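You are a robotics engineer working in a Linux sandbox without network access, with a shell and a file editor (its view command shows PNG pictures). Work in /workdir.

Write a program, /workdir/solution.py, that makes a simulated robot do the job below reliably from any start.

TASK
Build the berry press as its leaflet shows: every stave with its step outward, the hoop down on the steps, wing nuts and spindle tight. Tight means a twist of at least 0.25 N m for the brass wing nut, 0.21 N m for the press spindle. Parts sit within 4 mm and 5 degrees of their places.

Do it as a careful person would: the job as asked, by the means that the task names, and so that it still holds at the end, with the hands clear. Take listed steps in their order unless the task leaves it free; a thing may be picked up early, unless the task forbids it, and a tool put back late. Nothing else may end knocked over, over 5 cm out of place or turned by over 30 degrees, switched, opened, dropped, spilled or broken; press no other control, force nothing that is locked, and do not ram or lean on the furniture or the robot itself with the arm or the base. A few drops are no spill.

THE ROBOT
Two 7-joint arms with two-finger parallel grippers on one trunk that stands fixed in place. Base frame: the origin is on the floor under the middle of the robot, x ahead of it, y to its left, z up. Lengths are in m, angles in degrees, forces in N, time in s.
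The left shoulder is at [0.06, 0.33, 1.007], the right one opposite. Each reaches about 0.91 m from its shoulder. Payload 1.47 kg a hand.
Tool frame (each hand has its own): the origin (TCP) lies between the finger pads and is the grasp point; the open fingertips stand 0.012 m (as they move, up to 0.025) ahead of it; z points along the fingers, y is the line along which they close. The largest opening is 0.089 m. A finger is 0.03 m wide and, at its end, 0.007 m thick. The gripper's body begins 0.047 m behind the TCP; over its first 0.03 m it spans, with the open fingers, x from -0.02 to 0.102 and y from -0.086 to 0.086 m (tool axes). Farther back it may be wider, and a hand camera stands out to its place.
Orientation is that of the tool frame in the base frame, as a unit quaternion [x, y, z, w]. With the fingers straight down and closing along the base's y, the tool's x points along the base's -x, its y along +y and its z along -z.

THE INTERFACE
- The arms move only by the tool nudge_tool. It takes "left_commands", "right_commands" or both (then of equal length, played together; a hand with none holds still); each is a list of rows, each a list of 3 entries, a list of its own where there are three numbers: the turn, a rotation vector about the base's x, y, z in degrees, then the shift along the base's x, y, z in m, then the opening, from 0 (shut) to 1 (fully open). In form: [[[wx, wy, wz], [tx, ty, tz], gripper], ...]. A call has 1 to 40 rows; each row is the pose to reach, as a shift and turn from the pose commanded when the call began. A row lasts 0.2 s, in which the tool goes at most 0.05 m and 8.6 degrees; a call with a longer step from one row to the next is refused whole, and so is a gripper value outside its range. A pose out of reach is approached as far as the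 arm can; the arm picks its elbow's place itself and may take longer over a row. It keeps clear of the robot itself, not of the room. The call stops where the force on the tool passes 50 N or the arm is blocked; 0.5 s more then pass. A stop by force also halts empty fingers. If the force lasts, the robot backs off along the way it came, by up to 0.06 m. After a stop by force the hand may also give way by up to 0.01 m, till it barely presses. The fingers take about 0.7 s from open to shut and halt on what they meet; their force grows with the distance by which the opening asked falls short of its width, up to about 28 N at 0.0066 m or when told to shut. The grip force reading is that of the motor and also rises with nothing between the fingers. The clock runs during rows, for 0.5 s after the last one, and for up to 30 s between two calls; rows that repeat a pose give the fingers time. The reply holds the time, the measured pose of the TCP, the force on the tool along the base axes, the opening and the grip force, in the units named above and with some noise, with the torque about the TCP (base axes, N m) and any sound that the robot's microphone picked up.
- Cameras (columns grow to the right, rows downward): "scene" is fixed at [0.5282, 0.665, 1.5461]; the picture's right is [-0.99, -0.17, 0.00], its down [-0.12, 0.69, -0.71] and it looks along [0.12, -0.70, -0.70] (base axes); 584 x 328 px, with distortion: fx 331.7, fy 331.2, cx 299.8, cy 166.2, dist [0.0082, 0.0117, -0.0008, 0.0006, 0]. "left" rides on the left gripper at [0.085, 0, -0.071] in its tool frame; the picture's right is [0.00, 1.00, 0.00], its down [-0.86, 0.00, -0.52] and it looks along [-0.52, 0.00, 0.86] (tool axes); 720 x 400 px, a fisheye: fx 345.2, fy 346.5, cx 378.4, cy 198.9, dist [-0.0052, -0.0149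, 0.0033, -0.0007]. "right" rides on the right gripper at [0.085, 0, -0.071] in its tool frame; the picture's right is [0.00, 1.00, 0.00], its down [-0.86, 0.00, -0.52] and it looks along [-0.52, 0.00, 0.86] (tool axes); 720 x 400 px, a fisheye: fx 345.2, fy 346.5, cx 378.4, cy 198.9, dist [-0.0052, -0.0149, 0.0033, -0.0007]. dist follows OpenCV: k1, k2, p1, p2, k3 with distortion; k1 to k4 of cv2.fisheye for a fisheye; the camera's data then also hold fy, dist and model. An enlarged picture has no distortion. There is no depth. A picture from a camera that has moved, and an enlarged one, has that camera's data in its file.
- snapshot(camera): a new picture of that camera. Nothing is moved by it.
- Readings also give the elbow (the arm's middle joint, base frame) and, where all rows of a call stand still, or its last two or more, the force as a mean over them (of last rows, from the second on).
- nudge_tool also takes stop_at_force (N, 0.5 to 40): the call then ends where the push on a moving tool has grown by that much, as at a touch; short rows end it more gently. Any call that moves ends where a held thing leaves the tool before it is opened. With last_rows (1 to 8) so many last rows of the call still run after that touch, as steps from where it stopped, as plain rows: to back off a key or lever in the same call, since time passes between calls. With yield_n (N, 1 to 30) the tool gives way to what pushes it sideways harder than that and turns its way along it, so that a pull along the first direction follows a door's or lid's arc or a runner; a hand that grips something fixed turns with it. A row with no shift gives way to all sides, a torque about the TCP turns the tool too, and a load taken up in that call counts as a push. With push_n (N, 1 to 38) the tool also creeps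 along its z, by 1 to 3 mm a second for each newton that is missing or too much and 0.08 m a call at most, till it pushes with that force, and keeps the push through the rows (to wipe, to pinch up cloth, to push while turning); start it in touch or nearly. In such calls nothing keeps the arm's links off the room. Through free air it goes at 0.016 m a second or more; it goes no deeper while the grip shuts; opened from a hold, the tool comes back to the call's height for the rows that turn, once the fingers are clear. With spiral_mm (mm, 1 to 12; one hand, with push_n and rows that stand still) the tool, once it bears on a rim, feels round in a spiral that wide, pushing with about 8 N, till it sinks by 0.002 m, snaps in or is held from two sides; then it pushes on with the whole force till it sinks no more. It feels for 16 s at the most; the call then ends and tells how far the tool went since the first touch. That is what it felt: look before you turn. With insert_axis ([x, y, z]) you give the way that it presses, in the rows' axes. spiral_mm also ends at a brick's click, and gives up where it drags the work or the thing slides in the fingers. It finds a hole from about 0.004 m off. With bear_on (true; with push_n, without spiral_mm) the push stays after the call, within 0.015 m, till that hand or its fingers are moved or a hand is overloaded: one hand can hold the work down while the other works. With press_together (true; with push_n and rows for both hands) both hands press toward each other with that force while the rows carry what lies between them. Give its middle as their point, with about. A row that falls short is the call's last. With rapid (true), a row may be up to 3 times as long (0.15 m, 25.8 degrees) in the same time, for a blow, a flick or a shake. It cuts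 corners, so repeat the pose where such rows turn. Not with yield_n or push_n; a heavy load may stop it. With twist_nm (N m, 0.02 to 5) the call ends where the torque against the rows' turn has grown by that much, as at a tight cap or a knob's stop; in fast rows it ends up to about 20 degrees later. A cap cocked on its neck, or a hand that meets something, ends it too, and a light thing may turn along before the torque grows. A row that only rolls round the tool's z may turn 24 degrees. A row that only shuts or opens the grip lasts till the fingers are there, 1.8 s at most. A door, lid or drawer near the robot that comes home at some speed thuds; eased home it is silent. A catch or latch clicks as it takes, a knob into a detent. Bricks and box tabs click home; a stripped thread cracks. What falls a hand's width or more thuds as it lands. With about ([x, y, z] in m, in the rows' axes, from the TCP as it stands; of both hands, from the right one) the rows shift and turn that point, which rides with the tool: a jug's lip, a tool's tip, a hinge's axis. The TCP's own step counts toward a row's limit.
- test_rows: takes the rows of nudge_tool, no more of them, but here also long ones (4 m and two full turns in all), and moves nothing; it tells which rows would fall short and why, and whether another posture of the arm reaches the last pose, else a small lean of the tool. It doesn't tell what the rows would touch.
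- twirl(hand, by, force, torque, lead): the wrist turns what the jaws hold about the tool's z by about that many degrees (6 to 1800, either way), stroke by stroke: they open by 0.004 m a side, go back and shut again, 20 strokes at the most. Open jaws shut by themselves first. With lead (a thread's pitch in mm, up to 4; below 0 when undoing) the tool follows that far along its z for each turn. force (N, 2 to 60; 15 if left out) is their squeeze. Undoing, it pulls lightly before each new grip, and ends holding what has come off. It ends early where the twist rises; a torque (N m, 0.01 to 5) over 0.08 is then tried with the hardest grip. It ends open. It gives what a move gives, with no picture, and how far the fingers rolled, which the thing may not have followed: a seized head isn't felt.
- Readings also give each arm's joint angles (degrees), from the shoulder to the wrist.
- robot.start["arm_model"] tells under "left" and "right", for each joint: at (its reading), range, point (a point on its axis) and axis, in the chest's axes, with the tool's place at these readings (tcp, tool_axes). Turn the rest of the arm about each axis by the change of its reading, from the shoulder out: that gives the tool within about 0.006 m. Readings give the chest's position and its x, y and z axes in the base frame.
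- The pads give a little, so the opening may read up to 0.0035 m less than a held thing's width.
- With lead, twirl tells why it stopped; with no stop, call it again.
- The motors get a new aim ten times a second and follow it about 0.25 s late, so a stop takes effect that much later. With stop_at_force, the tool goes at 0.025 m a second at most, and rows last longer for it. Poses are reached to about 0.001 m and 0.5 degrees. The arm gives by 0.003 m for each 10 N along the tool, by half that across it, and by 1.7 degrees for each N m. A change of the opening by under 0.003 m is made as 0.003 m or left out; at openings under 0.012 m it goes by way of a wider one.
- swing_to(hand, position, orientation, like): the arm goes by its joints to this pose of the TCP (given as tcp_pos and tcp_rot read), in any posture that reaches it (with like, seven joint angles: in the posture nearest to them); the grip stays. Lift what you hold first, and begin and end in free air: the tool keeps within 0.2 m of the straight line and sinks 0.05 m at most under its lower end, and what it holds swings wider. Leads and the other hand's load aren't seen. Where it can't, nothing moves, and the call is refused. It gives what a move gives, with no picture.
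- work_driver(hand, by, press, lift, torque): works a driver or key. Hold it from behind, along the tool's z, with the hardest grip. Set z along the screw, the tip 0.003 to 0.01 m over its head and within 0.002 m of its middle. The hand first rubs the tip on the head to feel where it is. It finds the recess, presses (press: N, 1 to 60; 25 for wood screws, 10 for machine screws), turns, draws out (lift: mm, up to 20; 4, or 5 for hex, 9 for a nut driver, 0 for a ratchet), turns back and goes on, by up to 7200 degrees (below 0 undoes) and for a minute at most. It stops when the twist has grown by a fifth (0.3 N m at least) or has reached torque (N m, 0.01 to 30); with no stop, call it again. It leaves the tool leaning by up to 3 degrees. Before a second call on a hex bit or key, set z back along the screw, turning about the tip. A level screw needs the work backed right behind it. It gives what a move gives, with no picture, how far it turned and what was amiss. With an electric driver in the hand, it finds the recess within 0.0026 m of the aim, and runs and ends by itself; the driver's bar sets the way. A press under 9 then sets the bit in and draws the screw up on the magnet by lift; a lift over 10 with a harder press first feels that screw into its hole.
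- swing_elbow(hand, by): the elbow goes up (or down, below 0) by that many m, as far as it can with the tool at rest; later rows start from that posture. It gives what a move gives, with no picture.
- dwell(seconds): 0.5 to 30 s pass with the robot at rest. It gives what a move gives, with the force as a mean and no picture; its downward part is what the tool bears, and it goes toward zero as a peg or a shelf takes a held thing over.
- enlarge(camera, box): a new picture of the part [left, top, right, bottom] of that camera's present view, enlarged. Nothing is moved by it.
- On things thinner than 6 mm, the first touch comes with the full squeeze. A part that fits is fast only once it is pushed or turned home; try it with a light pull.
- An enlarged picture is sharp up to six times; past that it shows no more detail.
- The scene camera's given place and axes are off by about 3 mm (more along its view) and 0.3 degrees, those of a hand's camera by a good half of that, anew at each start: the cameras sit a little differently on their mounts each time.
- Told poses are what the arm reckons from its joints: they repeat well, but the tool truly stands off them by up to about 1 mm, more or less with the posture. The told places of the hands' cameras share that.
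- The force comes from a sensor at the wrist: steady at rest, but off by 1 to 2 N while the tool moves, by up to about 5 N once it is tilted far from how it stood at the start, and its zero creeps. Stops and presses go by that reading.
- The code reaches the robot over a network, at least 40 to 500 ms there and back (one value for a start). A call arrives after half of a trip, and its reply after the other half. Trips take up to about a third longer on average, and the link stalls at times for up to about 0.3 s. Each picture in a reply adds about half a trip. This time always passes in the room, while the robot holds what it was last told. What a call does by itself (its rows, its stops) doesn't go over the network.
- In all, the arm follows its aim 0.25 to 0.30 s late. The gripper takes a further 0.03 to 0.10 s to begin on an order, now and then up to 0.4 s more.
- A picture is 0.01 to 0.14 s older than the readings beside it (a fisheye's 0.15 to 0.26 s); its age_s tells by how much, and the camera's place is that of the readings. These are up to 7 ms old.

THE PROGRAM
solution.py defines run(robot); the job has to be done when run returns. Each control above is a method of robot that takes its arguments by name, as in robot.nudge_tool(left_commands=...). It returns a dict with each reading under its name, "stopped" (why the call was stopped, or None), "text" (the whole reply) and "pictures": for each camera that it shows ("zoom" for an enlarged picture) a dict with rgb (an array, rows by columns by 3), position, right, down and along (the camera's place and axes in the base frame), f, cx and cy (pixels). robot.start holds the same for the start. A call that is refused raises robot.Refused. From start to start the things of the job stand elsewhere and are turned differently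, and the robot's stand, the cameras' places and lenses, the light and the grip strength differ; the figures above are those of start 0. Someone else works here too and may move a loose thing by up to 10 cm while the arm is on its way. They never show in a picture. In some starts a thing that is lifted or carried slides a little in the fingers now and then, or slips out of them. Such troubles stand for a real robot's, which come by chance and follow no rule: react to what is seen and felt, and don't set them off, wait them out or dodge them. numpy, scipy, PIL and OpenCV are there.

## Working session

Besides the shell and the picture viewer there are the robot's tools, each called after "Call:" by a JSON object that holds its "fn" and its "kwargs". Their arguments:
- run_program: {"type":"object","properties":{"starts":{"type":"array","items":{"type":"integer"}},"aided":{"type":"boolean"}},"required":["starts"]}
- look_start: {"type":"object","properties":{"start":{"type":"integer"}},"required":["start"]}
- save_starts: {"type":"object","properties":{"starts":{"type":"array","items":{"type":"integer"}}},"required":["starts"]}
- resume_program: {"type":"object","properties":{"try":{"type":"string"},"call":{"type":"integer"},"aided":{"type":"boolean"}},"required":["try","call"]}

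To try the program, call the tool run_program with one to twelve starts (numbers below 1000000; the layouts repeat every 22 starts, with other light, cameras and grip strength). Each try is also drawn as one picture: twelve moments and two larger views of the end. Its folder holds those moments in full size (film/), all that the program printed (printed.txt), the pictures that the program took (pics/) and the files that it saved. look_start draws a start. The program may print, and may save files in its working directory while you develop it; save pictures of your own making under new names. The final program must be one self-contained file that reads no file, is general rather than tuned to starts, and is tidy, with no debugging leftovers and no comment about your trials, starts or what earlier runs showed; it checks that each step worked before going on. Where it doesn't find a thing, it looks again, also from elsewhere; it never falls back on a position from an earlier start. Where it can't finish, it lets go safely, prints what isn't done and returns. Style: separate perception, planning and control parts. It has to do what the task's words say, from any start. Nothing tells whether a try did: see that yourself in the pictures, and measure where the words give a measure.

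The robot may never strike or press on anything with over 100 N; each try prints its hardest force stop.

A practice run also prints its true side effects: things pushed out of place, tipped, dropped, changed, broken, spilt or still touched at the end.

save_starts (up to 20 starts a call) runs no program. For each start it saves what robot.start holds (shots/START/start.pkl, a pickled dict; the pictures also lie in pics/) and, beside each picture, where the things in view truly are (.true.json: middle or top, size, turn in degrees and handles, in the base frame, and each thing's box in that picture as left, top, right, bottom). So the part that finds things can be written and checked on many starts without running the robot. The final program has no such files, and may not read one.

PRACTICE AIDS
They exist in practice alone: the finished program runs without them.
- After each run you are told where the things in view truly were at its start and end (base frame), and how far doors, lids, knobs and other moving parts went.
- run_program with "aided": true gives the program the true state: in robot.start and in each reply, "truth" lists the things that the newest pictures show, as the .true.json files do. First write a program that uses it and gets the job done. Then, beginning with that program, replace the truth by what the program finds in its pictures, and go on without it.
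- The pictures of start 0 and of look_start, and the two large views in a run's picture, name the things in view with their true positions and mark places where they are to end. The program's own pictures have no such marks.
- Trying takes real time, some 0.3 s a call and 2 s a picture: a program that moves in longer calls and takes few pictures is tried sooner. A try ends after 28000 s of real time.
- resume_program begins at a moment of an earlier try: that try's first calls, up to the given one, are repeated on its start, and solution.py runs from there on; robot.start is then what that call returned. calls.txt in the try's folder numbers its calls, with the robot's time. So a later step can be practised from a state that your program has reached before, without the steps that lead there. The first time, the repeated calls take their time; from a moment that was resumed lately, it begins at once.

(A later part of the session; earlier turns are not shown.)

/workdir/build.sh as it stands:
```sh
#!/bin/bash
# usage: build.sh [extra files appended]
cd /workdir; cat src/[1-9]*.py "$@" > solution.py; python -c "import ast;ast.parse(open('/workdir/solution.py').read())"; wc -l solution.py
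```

```bash
cd /workdir && sed -n 108,212p src/60_job.py
```

```text
                hand.move(self.rest_pose(hand))
            self.things = find_kit(views)
        if missing_from(self.things):
            raise Impasse("not found: " + ", ".join(kind.name for kind in missing_from(self.things)))
        self.ground = Ground(views, self.things)

    def locate(self, part, place):
        """Finds a part again, first around a place and then all over the table."""
        hand = min((hand for hand in self.hands if not hand.load), key=lambda hand: norm(place - hand.arm.shoulder))
        spots = [(max(place[0] + dx, 0.46), place[1] + dy * hand.arm.sign) for dx, dy in ((-0.1, -0.06), (0.02, 0.07))]
        search = Search(self.views_over(self.use(hand.arm), spots), place - 0.27, place + 0.27, self.ground)
        track(search, self.loose(), self.things, part)
        for spots, enough in ((self.SURVEY, 0.47), (self.SECOND_SURVEY, LEAST_LIKENESS)):
            if part.likeness < enough:
                track(Search(self.survey(spots), *WORK_AREA, self.ground), self.loose(), self.things, part)
        self.follow_pan()
        if part.likeness < LEAST_LIKENESS:
            raise Impasse(f"the {part.kind.name} is not to be found")

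    def follow_pan(self):
        self.pan.pose = levelled(self.pan.pose)
        for part, place in self.built.items():
            part.pose = self.pan.pose @ place

    def register(self, view):
        """Corrects the pose of the press to what a view shows; returns their agreement."""
        before, slack = lifted(self.pan.pose, TABLE - self.pan.pose[2, 3]), (4, 4, 0.5, 0.05, 0.05, 0.7)
        pan, others = self.pan.at(before), [thing for thing in self.things if thing is not self.pan]
        score = fit_pose(pan, [view], others, 4 * MM, slack)
        if score > LEAST_AGREEMENT:
            self.pan.pose = pan.pose
        nudged = [displaced(before, Z * yaw, [x, y, 0]) for x, y, yaw in box(*[np.linspace(-0.012, 0.012, 5)] * 2, (-5, 0, 5))]
        if score < 0.7 and best_fit(pan, nudged, [view], others, slack) > max(score + 0.12, 0.72):
            self.pan.pose = pan.pose
        self.follow_pan()
        return score

    def watch(self, hand):
        """Views of the press from the hand that works at it and, from the side, from the other one."""
        view, other = hand.look(), self.hands[hand is self.hands[0]]
        self.register(view)
        side = other.look(np.vstack([apply(self.pan.pose, PAN.shape.corners), hand.pose[:3, 3]]))
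        side.fingers.append(hand.gripper)
        return [view, side] if align(side, self.pan, self.things) > LEAST_AGREEMENT else [view]

    def measure(self, hand, views):
        """Finds how the load sits in a hand; returns whether that is much as it was thought to be."""
        part, before = hand.load, hand.load.pose
        fit_held(part, hand.pose, hand.opening, views, self.things)
        hand.hold = inverse(hand.pose) @ part.pose
        return norm(apply(part.pose - before, part.shape.corners), axis=1).max() < 5 * MM


class Handler:
    """Takes parts up, puts them down, and recovers from setbacks."""

    ATTEMPTS = 14
    EASY = 6

    def __init__(self, bench):
        self.bench = bench
        self.part = self.origin = None
        self.shunned = []

    def persist(self, step, *arguments):
        """Repeats a step till it reports success; after a setback, the part in question is put down and found again."""
        setback = None
        for _ in range(self.ATTEMPTS):
            try:
                if setback and self.part:
                    self.recover()
                setback = None
                if step(*arguments):
                    self.shunned.clear()
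                    return
            except Setback as error:
                setback = error
                print(f"Setback: {setback}.")
        raise Impasse(setback or "a step did not come off")

    def recover(self):
        for hand in self.bench.hands:
            if hand.load is self.part:
                self.put_aside(hand)
        place = self.part.middle
        if self.origin is not None:
            self.part.pose, self.origin = self.origin, None
        self.bench.locate(self.part, place)

    def plan(self, part, ends, entry, arms=None):
        return GraspPlanner(self.bench.relief(part), arms or self.bench.arms, part.kind, entry).best([part.pose], ends, self.shunned)

    def choose(self, parts, ends, entry):
        """The first of some parts that has an easy transfer, else the one with the least hard, and that transfer."""
        best = parts[0], None
        for part in parts:
            transfer = self.plan(part, ends, entry)
            if transfer and transfer.cost < self.EASY:
                return part, transfer
            if transfer and (best[1] is None or transfer.cost < best[1].cost - 1):
                best = part, transfer
        return best

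    def close_in(self, hand, part, pose, opening=0.0):
        """Takes an open hand to a pose near a part, and makes sure of how that lies."""
```

```bash
cd /workdir && (OMP_NUM_THREADS=1 timeout 500 python dev/dry.py 0 2>&1 | tail -15) ; cat dev/trace.py
```

```text
L0 67s pan(612, -44, -74) rod609 pan:R2.1/7>7/r20,20 sta:L4.6/15>15/r20,3 win:R9.1/53>52/r20,8/w45 win:R11.2/37>52/r12,5/w44 spi:R5.1/26>52/r8,5/w13
import pickle,time,traceback,os,builtins
def _f(a,n=1): return ' '.join('%.*f'%(n,x) for x in np.ravel(a))
def _p(p): return '(%s y%.1f t%.1f)'%(_f(p[:3,3]*1000),heading(p[:3,0]),min(angle_between(p[:3,2],Z),angle_between(p[:3,2],-Z)))
_N=[0,0,0]; _T0=time.time(); _LOG=open('log.txt','w'); A=[None]
def log(*a): builtins.print(*a,file=_LOG,flush=True)
def print(*a):
    log('!! PRINT',_N[0],*a)
    if A[0].bench.ground: save('print')
_call=Hand.call
def call(self,control,**a):
    old=self.readings.get('truth'); r=_call(self,control,**a); _N[0]+=1
    if control=='enlarge' and _N[2]: self.readings['truth']=(old or [])+(r.get('truth') or [])
    _N[2]=control=='enlarge'
    o={k:v for k,v in a.items() if 'commands' not in k and k not in('hand','camera','position','orientation','like','insert_axis')}
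    n=len(a.get(self.side+'_commands',[])); E=''
    if n and not r['stopped'] and set(o)<={'stop_at_force'}:
        w,t,_=a[self.side+'_commands'][-1]; e=(self.pose-displaced(self.aim,w,t))[:3,3]*1000
        if norm(e)>2: E='e '+_f(e)
        if norm(e)>3.5 and norm(self.reading('ft_force'))<6: E+=' SHORT J '+_f(self.reading('joint angles'),0)
    if control=='enlarge': log('#%d look'%_N[0],self.side[0],a['box'])
    else: log('#%d t%.0f'%(_N[0],r['t']),control[:5],self.side[0],n,o or '',_p(self.pose),'F',_f(self.reading('ft_force')),'M',_f(self.reading('moment'),2),'w%.1f'%(self.reading('opening')*1000),'j7 %.0f'%self.reading('joint angles')[6],E+(' TANGLED '+_f(self.reading('joint angles'),0))*bool(self.tangled),(r['stopped'] or '').split('): ')[-1][:45])
    txt=' | '.join(l for l in r['text'].split('\n') if l.strip() and not l.startswith(('left_','right_','chest','t:','stopped in','truth')) and 'joints allow' not in l and 'mean' not in l)
    if txt and control!='enlarge': log('   TEXT',txt[:400])
    return r
Hand.call=call
def overlay(view,things,others):
    im=view.rgb[:,:,::-1].copy()
    for t in things:
        for u in view.project(apply(t.pose,t.shape.points[view.edges_of(t,others)])): cv2.circle(im,tuple(np.round(u*16).astype(int)),14,(0,255,0),-1,cv2.LINE_AA,4)
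    return im
def truth_of(t):
    tr=[x for x in A[0].bench.hands[0].readings.get('truth') or [] if t.kind.name in x['name']]
    if not tr: return ''
    x=min(tr,key=lambda x:norm(t.middle-x['centre']))
    return 'TRUTH d '+_f((t.middle-x['centre'])*1000)+' dyaw %.1f tilt %s'%(wrapped(heading(t.pose[:3,0])-x.get('yaw',0),t.kind.period or 1e-3),x.get('tilt'))
def traced(f,name,which,view):
    def g(*a,**k):
        t=which(a); before=t.pose; r=f(*a,**k); v=view(a)
        if _N[1]: return r
        log('   ',name,t.kind.name,_p(t.pose),'moved',_f((t.middle-apply(before,t.shape.middle))*1000),'rot',_f(rotation_between(before,t.pose)),'score %.2f'%r,_f([agreement(t,[w],A[0].bench.things) for w in v],2)*(len(v)>1),truth_of(t))
        cv2.imwrite('o%03d_%s.jpg'%(_N[0],name),np.hstack([overlay(w,[t]+[A[0].bench.pan]*(k>0),A[0].bench.things) for k,w in enumerate(v)]),[1,80]); return r
    return g
refit=traced(refit,'refit',lambda a:a[0],lambda a:a[1]); fit_held=traced(fit_held,'held',lambda a:a[0],lambda a:a[3]); fit_seated=traced(fit_seated,'seated',lambda a:a[0],lambda a:a[3])
Bench.register=traced(Bench.register,'register',lambda a:a[0].pan,lambda a:[a[1]])
_align=align
def align(v,t,o):
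    b=v.pose; r=_align(v,t,o); log('    align pan moved',_f((apply(b@inverse(v.pose),t.middle)-t.middle)*1000),'rot',_f(rotation_between(v.pose,b),2),'score %.2f'%r); return r
_track=track
def track(search,movable,things,wanted):
    old={t:t.middle for t in movable}; _N[1]=1; r=_track(search,movable,things,wanted); _N[1]=0
    for t in movable:
        if t is wanted or norm(t.middle-old[t])>.004: log('    TRACK',t.kind.name,'*'*(t is wanted),_p(t.pose),'moved',_f((t.middle-old[t])*1000),'like %.2f'%t.likeness,truth_of(t))
    cv2.imwrite('o%03d_track.jpg'%_N[0],np.hstack([overlay(v,movable,things) for v in search.views[:2]]),[1,80]); return r
KINDS={k.name:k for k in (PAN,STAVE,RACK,HOOP,PLATE,TUBE,BOARD,BEAM,NUT,SPINDLE)}
def save(tag=''):
    b=A[0].bench
    pickle.dump(([(t.kind.name,t.pose,t in b.built) for t in b.things],b.ground.inland.astype(np.float16),b.ground.heights.astype(np.float32),[(h.mount,h.width,b.things.index(h.load) if h.load else None,h.hold) for h in b.hands]),open('s%03d.pkl'%_N[0],'wb'))
    if tag!='print': log('== SAVE',_N[0],tag,'real %.0f cpu %.0f'%(time.time()-_T0,time.process_time()))
def restore(b,blob,n):
    import base64,zlib
    th,inl,h,hs=pickle.loads(zlib.decompress(base64.b85decode(blob))); b.ground=Ground.__new__(Ground); b.ground.inland,b.ground.heights=inl.astype(float),h
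    b.things=[Thing(KINDS[k],p) for k,p,_ in th]; b.built={t:inverse(th[0][1])@t.pose for t,x in zip(b.things,th) if x[2]}
    for hand,(m,w,l,ho) in zip(b.hands,hs): hand.mount,hand.width,hand.load,hand.hold=m,w,None if l is None else b.things[l],ho
    _N[0]=n
    if not b.loose(BEAM): b.pan.shape=PAN.shape.joined(BEAM.shape,Z*.129)
_persist=Handler.persist
def persist(self,step,*a):
    if step.__name__=='lift_beam':
        save('survey'); log('FOUND',[(t.kind.name,_p(t.pose),round(t.likeness,2)) for t in self.bench.things if t.kind is not STAVE],'staves',_f([t.likeness for t in self.bench.loose(STAVE)],2))
    if 'STATE' in globals() and self.bench.built and not a: return
    _persist(self,step,*a); save(step.__name__+' '+(a[0].name if a else ''))
Handler.persist=persist
_init=Assembly.__init__
def init(self,robot):
    _init(self,robot); A[0]=self
    if 'STATE' in globals(): self.bench.take_stock=lambda:restore(self.bench,*STATE)
    if 'FIRST' in globals(): self.seats=self.seats[FIRST:]
Assembly.__init__=init
_run=run
def run(robot):
    try: _run(robot)
    except Exception: log('!! '+traceback.format_exc())
    builtins.print(' '*3000)
```

```bash
cd /workdir && ./build.sh dev/trace.py && rm -rf tmp/src_023 && cp -r src tmp/src_023 && df -h . | tail -1 && du -sh runs
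```

```text
2263 solution.py
/dev/vda        252G  4.7G   77G   6% /
3.2G	runs
```

Call:
{"fn": "run_program", "kwargs": {"starts": [88,103,97,70,71,72,73,74,76], "aided": true}}

```text
start 88: the program ran to its end; ended at 1296 s after 558 calls; force stops 0; side effects: none; picture: runs/023_start88/film.png
truly, at the start (base frame, m): berry press pan middle [0.757, -0.015, 0.825], turned -93.0 degrees; oak stave middle [0.563, 0.325, 0.8], turned 1.0 degrees; oak stave middle [0.563, 0.277, 0.8], turned 1.0 degrees; oak stave middle [0.564, 0.229, 0.8], turned 1.0 degrees; oak stave middle [0.619, 0.326, 0.8], turned 1.0 degrees; oak stave middle [0.619, 0.278, 0.8], turned 1.0 degrees; oak stave middle [0.62, 0.23, 0.8], turned 1.0 degrees; oak stave middle [0.536, -0.177, 0.8], turned -180.0 degrees; oak stave middle [0.536, -0.225, 0.8], turned -180.0 degrees; oak stave middle [0.536, -0.273, 0.8], turned -180.0 degrees; oak stave middle [0.592, -0.177, 0.8], turned -180.0 degrees; oak stave middle [0.592, -0.225, 0.8], turned -180.0 degrees; oak stave middle [0.592, -0.273, 0.8], turned -180.0 degrees; steel hoop middle [0.772, 0.246, 0.748], turned -24.0 degrees; round pressing plate middle [0.739, -0.238, 0.766], turned -9.0 degrees; oak cross beam middle [0.566, 0.034, 0.754], turned -73.0 degrees
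truly, at the end (base frame, m): berry press pan middle [0.605, -0.045, 0.825], turned -75.0 degrees; oak stave middle [0.683, -0.042, 0.808], turned -90.0 degrees; oak stave middle [0.578, 0.017, 0.808], turned 31.0 degrees; oak stave middle [0.648, 0.018, 0.808], turned -30.0 degrees; oak stave middle [0.553, -0.008, 0.808], turned 60.0 degrees; oak stave middle [0.613, 0.027, 0.808], turned 1.0 degrees; oak stave middle [0.673, -0.007, 0.808], turned -60.0 degrees; oak stave middle [0.674, -0.077, 0.808], turned -120.0 degrees; oak stave middle [0.614, -0.112, 0.808], turned -179.0 degrees; oak stave middle [0.554, -0.078, 0.808], turned 121.0 degrees; oak stave middle [0.544, -0.043, 0.808], turned 91.0 degrees; oak stave middle [0.649, -0.102, 0.808], turned -150.0 degrees; oak stave middle [0.58, -0.103, 0.808], turned 150.0 degrees; steel hoop middle [0.614, -0.043, 0.847], turned -43.0 degrees; round pressing plate middle [0.614, -0.043, 0.782], turned 33.0 degrees; oak cross beam middle [0.614, -0.043, 0.884], turned -75.0 degrees

start 103: the program ran to its end; ended at 1200 s after 542 calls; force stops 0; side effects: none; picture: runs/023_start103/film.png
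truly, at the start (base frame, m): berry press pan middle [0.73, 0.0, 0.825], turned -90.0 degrees; oak stave middle [0.562, 0.283, 0.8], turned 0.0 degrees; oak stave middle [0.562, 0.235, 0.8], turned 0.0 degrees; oak stave middle [0.562, 0.187, 0.8], turned 0.0 degrees; oak stave middle [0.618, 0.283, 0.8], turned 0.0 degrees; oak stave middle [0.618, 0.235, 0.8], turned 0.0 degrees; oak stave middle [0.618, 0.187, 0.8], turned 0.0 degrees; oak stave middle [0.562, -0.187, 0.8], turned -180.0 degrees; oak stave middle [0.562, -0.235, 0.8], turned -180.0 degrees; oak stave middle [0.562, -0.283, 0.8], turned -180.0 degrees; oak stave middle [0.618, -0.187, 0.8], turned -180.0 degrees; oak stave middle [0.618, -0.235, 0.8], turned -180.0 degrees; oak stave middle [0.618, -0.283, 0.8], turned -180.0 degrees; steel hoop middle [0.765, 0.245, 0.748], turned -90.0 degrees; round pressing plate middle [0.795, -0.225, 0.766], turned 137.0 degrees; oak cross beam middle [0.56, 0.0, 0.754], turned -90.0 degrees
truly, at the end (base frame, m): berry press pan middle [0.596, -0.064, 0.825], turned -50.0 degrees; oak stave middle [0.666, -0.028, 0.808], turned -65.0 degrees; oak stave middle [0.546, -0.019, 0.808], turned 55.0 degrees; oak stave middle [0.609, 0.011, 0.808], turned -5.0 degrees; oak stave middle [0.534, -0.052, 0.808], turned 85.0 degrees; oak stave middle [0.574, 0.005, 0.808], turned 25.0 degrees; oak stave middle [0.643, -0.001, 0.808], turned -35.0 degrees; oak stave middle [0.673, -0.064, 0.808], turned -95.0 degrees; oak stave middle [0.633, -0.121, 0.808], turned -155.0 degrees; oak stave middle [0.564, -0.115, 0.808], turned 145.0 degrees; oak stave middle [0.541, -0.088, 0.808], turned 115.0 degrees; oak stave middle [0.66, -0.098, 0.808], turned -125.0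 degrees; oak stave middle [0.598, -0.128, 0.808], turned 175.0 degrees; steel hoop middle [0.604, -0.058, 0.847], turned -110.0 degrees; round pressing plate middle [0.603, -0.057, 0.782], turned -125.0 degrees; oak cross beam middle [0.603, -0.058, 0.884], turned -50.0 degrees

start 97: the program ran to its end; ended at 1263 s after 557 calls; force stops 0; side effects: none; picture: runs/023_start97/film.png
truly, at the start (base frame, m): berry press pan middle [0.705, 0.022, 0.825], turned -89.0 degrees; oak stave middle [0.548, 0.296, 0.8], turned -2.0 degrees; oak stave middle [0.546, 0.248, 0.8], turned -2.0 degrees; oak stave middle [0.545, 0.2, 0.8], turned -2.0 degrees; oak stave middle [0.604, 0.294, 0.8], turned -2.0 degrees; oak stave middle [0.602, 0.246, 0.8], turned -2.0 degrees; oak stave middle [0.601, 0.198, 0.8], turned -2.0 degrees; oak stave middle [0.565, -0.188, 0.8], turned -172.0 degrees; oak stave middle [0.572, -0.236, 0.8], turned -172.0 degrees; oak stave middle [0.578, -0.283, 0.8], turned -172.0 degrees; oak stave middle [0.621, -0.18, 0.8], turned -172.0 degrees; oak stave middle [0.627, -0.228, 0.8], turned -172.0 degrees; oak stave middle [0.634, -0.275, 0.8], turned -172.0 degrees; steel hoop middle [0.727, 0.28, 0.748], turned 2.0 degrees; round pressing plate middle [0.772, -0.196, 0.766], turned -92.0 degrees; oak cross beam middle [0.542, 0.018, 0.754], turned -89.0 degrees
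truly, at the end (base frame, m): berry press pan middle [0.604, -0.05, 0.825], turned -51.0 degrees; oak stave middle [0.674, -0.016, 0.808], turned -65.0 degrees; oak stave middle [0.555, -0.004, 0.808], turned 53.0 degrees; oak stave middle [0.618, 0.024, 0.809], turned -6.0 degrees; oak stave middle [0.542, -0.038, 0.808], turned 84.0 degrees; oak stave middle [0.583, 0.019, 0.809], turned 24.0 degrees; oak stave middle [0.651, 0.012, 0.808], turned -36.0 degrees; oak stave middle [0.68, -0.051, 0.808], turned -96.0 degrees; oak stave middle [0.64, -0.107, 0.808], turned -156.0 degrees; oak stave middle [0.571, -0.1, 0.808], turned 144.0 degrees; oak stave middle [0.548, -0.073, 0.808], turned 114.0 degrees; oak stave middle [0.667, -0.085, 0.808], turned -126.0 degrees; oak stave middle [0.604, -0.113, 0.808], turned 174.0 degrees; steel hoop middle [0.611, -0.046, 0.847], turned -38.0 degrees; round pressing plate middle [0.611, -0.045, 0.782], turned 9.0 degrees; oak cross beam middle [0.612, -0.045, 0.884], turned -50.0 degrees

start 70: the program ran to its end; ended at 1254 s after 538 calls; force stops 0; side effects: none; picture: runs/023_start70/film.png
truly, at the start (base frame, m): berry press pan middle [0.709, 0.093, 0.825], turned -90.0 degrees; oak stave middle [0.588, 0.417, 0.8], turned -11.0 degrees; oak stave middle [0.579, 0.369, 0.8], turned -11.0 degrees; oak stave middle [0.57, 0.322, 0.8], turned -11.0 degrees; oak stave middle [0.643, 0.406, 0.8], turned -11.0 degrees; oak stave middle [0.634, 0.359, 0.8], turned -11.0 degrees; oak stave middle [0.625, 0.312, 0.8], turned -11.0 degrees; oak stave middle [0.586, -0.082, 0.8], turned 178.0 degrees; oak stave middle [0.585, -0.13, 0.8], turned 178.0 degrees; oak stave middle [0.583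, -0.178, 0.8], turned 178.0 degrees; oak stave middle [0.642, -0.084, 0.8], turned 178.0 degrees; oak stave middle [0.641, -0.132, 0.8], turned 178.0 degrees; oak stave middle [0.639, -0.18, 0.8], turned 178.0 degrees; steel hoop middle [0.781, 0.331, 0.748], turned -105.0 degrees; round pressing plate middle [0.788, -0.137, 0.766], turned 91.0 degrees; oak cross beam middle [0.545, 0.117, 0.754], turned -95.0 degrees
truly, at the end (base frame, m): berry press pan middle [0.597, 0.063, 0.825], turned -63.0 degrees; oak stave middle [0.674, 0.081, 0.808], turned -78.0 degrees; oak stave middle [0.56, 0.119, 0.808], turned 42.0 degrees; oak stave middle [0.628, 0.132, 0.808], turned -18.0 degrees; oak stave middle [0.54, 0.089, 0.808], turned 71.0 degrees; oak stave middle [0.592, 0.135, 0.808], turned 12.0 degrees; oak stave middle [0.658, 0.113, 0.808], turned -49.0 degrees; oak stave middle [0.538, 0.053, 0.808], turned 102.0 degrees; oak stave middle [0.652, 0.015, 0.808], turned -138.0 degrees; oak stave middle [0.584, 0.001, 0.808], turned 162.0 degrees; oak stave middle [0.672, 0.045, 0.808], turned -108.0 degrees; oak stave middle [0.62, -0.001, 0.808], turned -168.0 degrees; oak stave middle [0.554, 0.021, 0.808], turned 132.0 degrees; steel hoop middle [0.606, 0.066, 0.847], turned -106.0 degrees; round pressing plate middle [0.606, 0.066, 0.782], turned 111.0 degrees; oak cross beam middle [0.606, 0.068, 0.884], turned -63.0 degrees

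start 71: the program ran to its end; ended at 1213 s after 542 calls; force stops 0; side effects: none; picture: runs/023_start71/film.png
truly, at the start (base frame, m): berry press pan middle [0.709, 0.095, 0.825], turned -94.0 degrees; oak stave middle [0.54, 0.413, 0.8], turned 9.0 degrees; oak stave middle [0.547, 0.366, 0.8], turned 9.0 degrees; oak stave middle [0.555, 0.318, 0.8], turned 9.0 degrees; oak stave middle [0.595, 0.422, 0.8], turned 9.0 degrees; oak stave middle [0.603, 0.375, 0.8], turned 9.0 degrees; oak stave middle [0.61, 0.327, 0.8], turned 9.0 degrees; oak stave middle [0.56, -0.081, 0.8], turned -180.0 degrees; oak stave middle [0.56, -0.129, 0.8], turned -180.0 degrees; oak stave middle [0.56, -0.177, 0.8], turned -180.0 degrees; oak stave middle [0.616, -0.081, 0.8], turned -180.0 degrees; oak stave middle [0.616, -0.129, 0.8], turned -180.0 degrees; oak stave middle [0.616, -0.177, 0.8], turned -180.0 degrees; steel hoop middle [0.808, 0.369, 0.748], turned 34.0 degrees; round pressing plate middle [0.775, -0.135, 0.766], turned -123.0 degrees; oak cross beam middle [0.529, 0.115, 0.754], turned -89.0 degrees
truly, at the end (base frame, m): berry press pan middle [0.595, 0.047, 0.825], turned -61.0 degrees; oak stave middle [0.537, 0.071, 0.808], turned 74.0 degrees; oak stave middle [0.587, 0.119, 0.808], turned 14.0 degrees; oak stave middle [0.653, 0.099, 0.808], turned -46.0 degrees; oak stave middle [0.67, 0.068, 0.808], turned -76.0 degrees; oak stave middle [0.555, 0.102, 0.808], turned 43.0 degrees; oak stave middle [0.623, 0.118, 0.808], turned -16.0 degrees; oak stave middle [0.67, 0.032, 0.808], turned -106.0 degrees; oak stave middle [0.62, -0.016, 0.808], turned -166.0 degrees; oak stave middle [0.553, 0.004, 0.808], turned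 133.0 degrees; oak stave middle [0.536, 0.036, 0.808], turned 104.0 degrees; oak stave middle [0.651, 0.002, 0.808], turned -136.0 degrees; oak stave middle [0.584, -0.015, 0.808], turned 163.0 degrees; steel hoop middle [0.603, 0.051, 0.847], turned 33.0 degrees; round pressing plate middle [0.604, 0.052, 0.782], turned -117.0 degrees; oak cross beam middle [0.603, 0.051, 0.884], turned -61.0 degrees

start 72: the program ran to its end; ended at 1264 s after 549 calls; force stops 0; side effects: none; picture: runs/023_start72/film.png
truly, at the start (base frame, m): berry press pan middle [0.73, 0.1, 0.825], turned -90.0 degrees; oak stave middle [0.572, 0.427, 0.8], turned -3.0 degrees; oak stave middle [0.569, 0.379, 0.8], turned -3.0 degrees; oak stave middle [0.567, 0.331, 0.8], turned -3.0 degrees; oak stave middle [0.628, 0.424, 0.8], turned -3.0 degrees; oak stave middle [0.625, 0.376, 0.8], turned -3.0 degrees; oak stave middle [0.623, 0.328, 0.8], turned -3.0 degrees; oak stave middle [0.56, -0.079, 0.8], turned 178.0 degrees; oak stave middle [0.559, -0.127, 0.8], turned 178.0 degrees; oak stave middle [0.557, -0.175, 0.8], turned 178.0 degrees; oak stave middle [0.616, -0.081, 0.8], turned 178.0 degrees; oak stave middle [0.615, -0.129, 0.8], turned 178.0 degrees; oak stave middle [0.613, -0.177, 0.8], turned 178.0 degrees; steel hoop middle [0.808, 0.349, 0.748], turned 115.0 degrees; round pressing plate middle [0.761, -0.131, 0.766], turned -129.0 degrees; oak cross beam middle [0.572, 0.089, 0.754], turned -94.0 degrees
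truly, at the end (base frame, m): berry press pan middle [0.598, 0.055, 0.825], turned -58.0 degrees; oak stave middle [0.672, 0.081, 0.808], turned -73.0 degrees; oak stave middle [0.555, 0.107, 0.808], turned 48.0 degrees; oak stave middle [0.621, 0.128, 0.808], turned -13.0 degrees; oak stave middle [0.538, 0.075, 0.808], turned 78.0 degrees; oak stave middle [0.585, 0.126, 0.808], turned 18.0 degrees; oak stave middle [0.653, 0.111, 0.808], turned -43.0 degrees; oak stave middle [0.673, 0.045, 0.808], turned -102.0 degrees; oak stave middle [0.627, -0.006, 0.808], turned -163.0 degrees; oak stave middle [0.559, 0.009, 0.809], turned 137.0 degrees; oak stave middle [0.54, 0.04, 0.809], turned 107.0 degrees; oak stave middle [0.657, 0.013, 0.808], turned -133.0 degrees; oak stave middle [0.591, -0.007, 0.808], turned 167.0 degrees; steel hoop middle [0.607, 0.061, 0.847], turned 121.0 degrees; round pressing plate middle [0.607, 0.061, 0.782], turned -93.0 degrees; oak cross beam middle [0.606, 0.06, 0.884], turned -57.0 degrees

start 73: the program ran to its end; ended at 1249 s after 546 calls; force stops 0; side effects: none; picture: runs/023_start73/film.png
truly, at the start (base frame, m): berry press pan middle [0.739, 0.107, 0.825], turned -81.0 degrees; oak stave middle [0.551, 0.404, 0.8], turned 8.0 degrees; oak stave middle [0.558, 0.356, 0.8], turned 8.0 degrees; oak stave middle [0.565, 0.309, 0.8], turned 8.0 degrees; oak stave middle [0.607, 0.412, 0.8], turned 8.0 degrees; oak stave middle [0.614, 0.364, 0.8], turned 8.0 degrees; oak stave middle [0.62, 0.317, 0.8], turned 8.0 degrees; oak stave middle [0.55, -0.08, 0.8], turned -174.0 degrees; oak stave middle [0.554, -0.128, 0.8], turned -174.0 degrees; oak stave middle [0.559, -0.176, 0.8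], turned -174.0 degrees; oak stave middle [0.605, -0.075, 0.8], turned -174.0 degrees; oak stave middle [0.61, -0.122, 0.8], turned -174.0 degrees; oak stave middle [0.615, -0.17, 0.8], turned -174.0 degrees; steel hoop middle [0.777, 0.365, 0.748], turned 15.0 degrees; round pressing plate middle [0.829, -0.125, 0.766], turned 157.0 degrees; oak cross beam middle [0.566, 0.119, 0.754], turned -93.0 degrees
truly, at the end (base frame, m): berry press pan middle [0.591, 0.057, 0.825], turned -64.0 degrees; oak stave middle [0.534, 0.084, 0.808], turned 71.0 degrees; oak stave middle [0.586, 0.129, 0.808], turned 11.0 degrees; oak stave middle [0.652, 0.107, 0.808], turned -49.0 degrees; oak stave middle [0.668, 0.074, 0.808], turned -79.0 degrees; oak stave middle [0.554, 0.114, 0.808], turned 41.0 degrees; oak stave middle [0.622, 0.127, 0.808], turned -19.0 degrees; oak stave middle [0.665, 0.039, 0.808], turned -109.0 degrees; oak stave middle [0.613, -0.006, 0.808], turned -169.0 degrees; oak stave middle [0.547, 0.016, 0.808], turned 131.0 degrees; oak stave middle [0.532, 0.048, 0.808], turned 101.0 degrees; oak stave middle [0.645, 0.009, 0.808], turned -139.0 degrees; oak stave middle [0.577, -0.004, 0.808], turned 161.0 degrees; steel hoop middle [0.6, 0.062, 0.847], turned 11.0 degrees; round pressing plate middle [0.6, 0.062, 0.782], turned 153.0 degrees; oak cross beam middle [0.6, 0.062, 0.884], turned -64.0 degrees

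start 74: the program ran to its end; ended at 2046 s after 800 calls; force stops 0; side effects: none; picture: runs/023_start74/film.png
truly, at the start (base frame, m): berry press pan middle [0.737, 0.1, 0.825], turned -97.0 degrees; oak stave middle [0.55, 0.377, 0.8], turned 5.0 degrees; oak stave middle [0.554, 0.329, 0.8], turned 5.0 degrees; oak stave middle [0.558, 0.281, 0.8], turned 5.0 degrees; oak stave middle [0.606, 0.382, 0.8], turned 5.0 degrees; oak stave middle [0.61, 0.334, 0.8], turned 5.0 degrees; oak stave middle [0.614, 0.286, 0.8], turned 5.0 degrees; oak stave middle [0.545, -0.077, 0.8], turned 178.0 degrees; oak stave middle [0.543, -0.125, 0.8], turned 178.0 degrees; oak stave middle [0.541, -0.173, 0.8], turned 178.0 degrees; oak stave middle [0.6, -0.079, 0.8], turned 178.0 degrees; oak stave middle [0.599, -0.127, 0.8], turned 178.0 degrees; oak stave middle [0.597, -0.175, 0.8], turned 178.0 degrees; steel hoop middle [0.754, 0.349, 0.748], turned 166.0 degrees; round pressing plate middle [0.721, -0.141, 0.766], turned 20.0 degrees; oak cross beam middle [0.557, 0.091, 0.754], turned -79.0 degrees
truly, at the end (base frame, m): berry press pan middle [0.593, 0.055, 0.825], turned -60.0 degrees; oak stave middle [0.534, 0.079, 0.808], turned 75.0 degrees; oak stave middle [0.553, 0.11, 0.808], turned 45.0 degrees; oak stave middle [0.65, 0.109, 0.808], turned -46.0 degrees; oak stave middle [0.668, 0.077, 0.808], turned -75.0 degrees; oak stave middle [0.584, 0.127, 0.808], turned 15.0 degrees; oak stave middle [0.619, 0.127, 0.808], turned -15.0 degrees; oak stave middle [0.668, 0.042, 0.808], turned -105.0 degrees; oak stave middle [0.618, -0.007, 0.808], turned -166.0 degrees; oak stave middle [0.583, -0.007, 0.808], turned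 165.0 degrees; oak stave middle [0.534, 0.043, 0.808], turned 105.0 degrees; oak stave middle [0.65, 0.011, 0.808], turned -135.0 degrees; oak stave middle [0.552, 0.011, 0.808], turned 135.0 degrees; steel hoop middle [0.601, 0.061, 0.847], turned 164.0 degrees; round pressing plate middle [0.602, 0.06, 0.782], turned 14.0 degrees; oak cross beam middle [0.601, 0.061, 0.884], turned -61.0 degrees

start 76: the program ran to its end; ended at 1272 s after 552 calls; force stops 0; side effects: none; picture: runs/023_start76/film.png
truly, at the start (base frame, m): berry press pan middle [0.691, -0.005, 0.825], turned -86.0 degrees; oak stave middle [0.533, 0.277, 0.8], turned 0.0 degrees; oak stave middle [0.533, 0.229, 0.8], turned 0.0 degrees; oak stave middle [0.533, 0.181, 0.8], turned 0.0 degrees; oak stave middle [0.589, 0.276, 0.8], turned 0.0 degrees; oak stave middle [0.589, 0.228, 0.8], turned 0.0 degrees; oak stave middle [0.589, 0.18, 0.8], turned 0.0 degrees; oak stave middle [0.54, -0.197, 0.8], turned 178.0 degrees; oak stave middle [0.539, -0.245, 0.8], turned 178.0 degrees; oak stave middle [0.537, -0.292, 0.8], turned 178.0 degrees; oak stave middle [0.596, -0.198, 0.8], turned 178.0 degrees; oak stave middle [0.595, -0.246, 0.8], turned 178.0 degrees; oak stave middle [0.593, -0.294, 0.8], turned 178.0 degrees; steel hoop middle [0.776, 0.261, 0.748], turned -1.0 degrees; round pressing plate middle [0.73, -0.223, 0.766], turned 175.0 degrees; oak cross beam middle [0.515, 0.001, 0.754], turned -89.0 degrees
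truly, at the end (base frame, m): berry press pan middle [0.59, -0.069, 0.825], turned -63.0 degrees; oak stave middle [0.666, -0.05, 0.808], turned -78.0 degrees; oak stave middle [0.552, -0.013, 0.808], turned 42.0 degrees; oak stave middle [0.62, 0.001, 0.808], turned -18.0 degrees; oak stave middle [0.532, -0.044, 0.808], turned 72.0 degrees; oak stave middle [0.584, 0.003, 0.808], turned 12.0 degrees; oak stave middle [0.65, -0.018, 0.808], turned -48.0 degrees; oak stave middle [0.664, -0.086, 0.808], turned -108.0 degrees; oak stave middle [0.613, -0.132, 0.808], turned -168.0 degrees; oak stave middle [0.547, -0.111, 0.808], turned 132.0 degrees; oak stave middle [0.53, -0.079, 0.808], turned 102.0 degrees; oak stave middle [0.645, -0.116, 0.808], turned -138.0 degrees; oak stave middle [0.577, -0.13, 0.808], turned 162.0 degrees; steel hoop middle [0.599, -0.064, 0.847], turned -40.0 degrees; round pressing plate middle [0.599, -0.065, 0.782], turned 173.0 degrees; oak cross beam middle [0.599, -0.065, 0.884], turned -63.0 degrees
```

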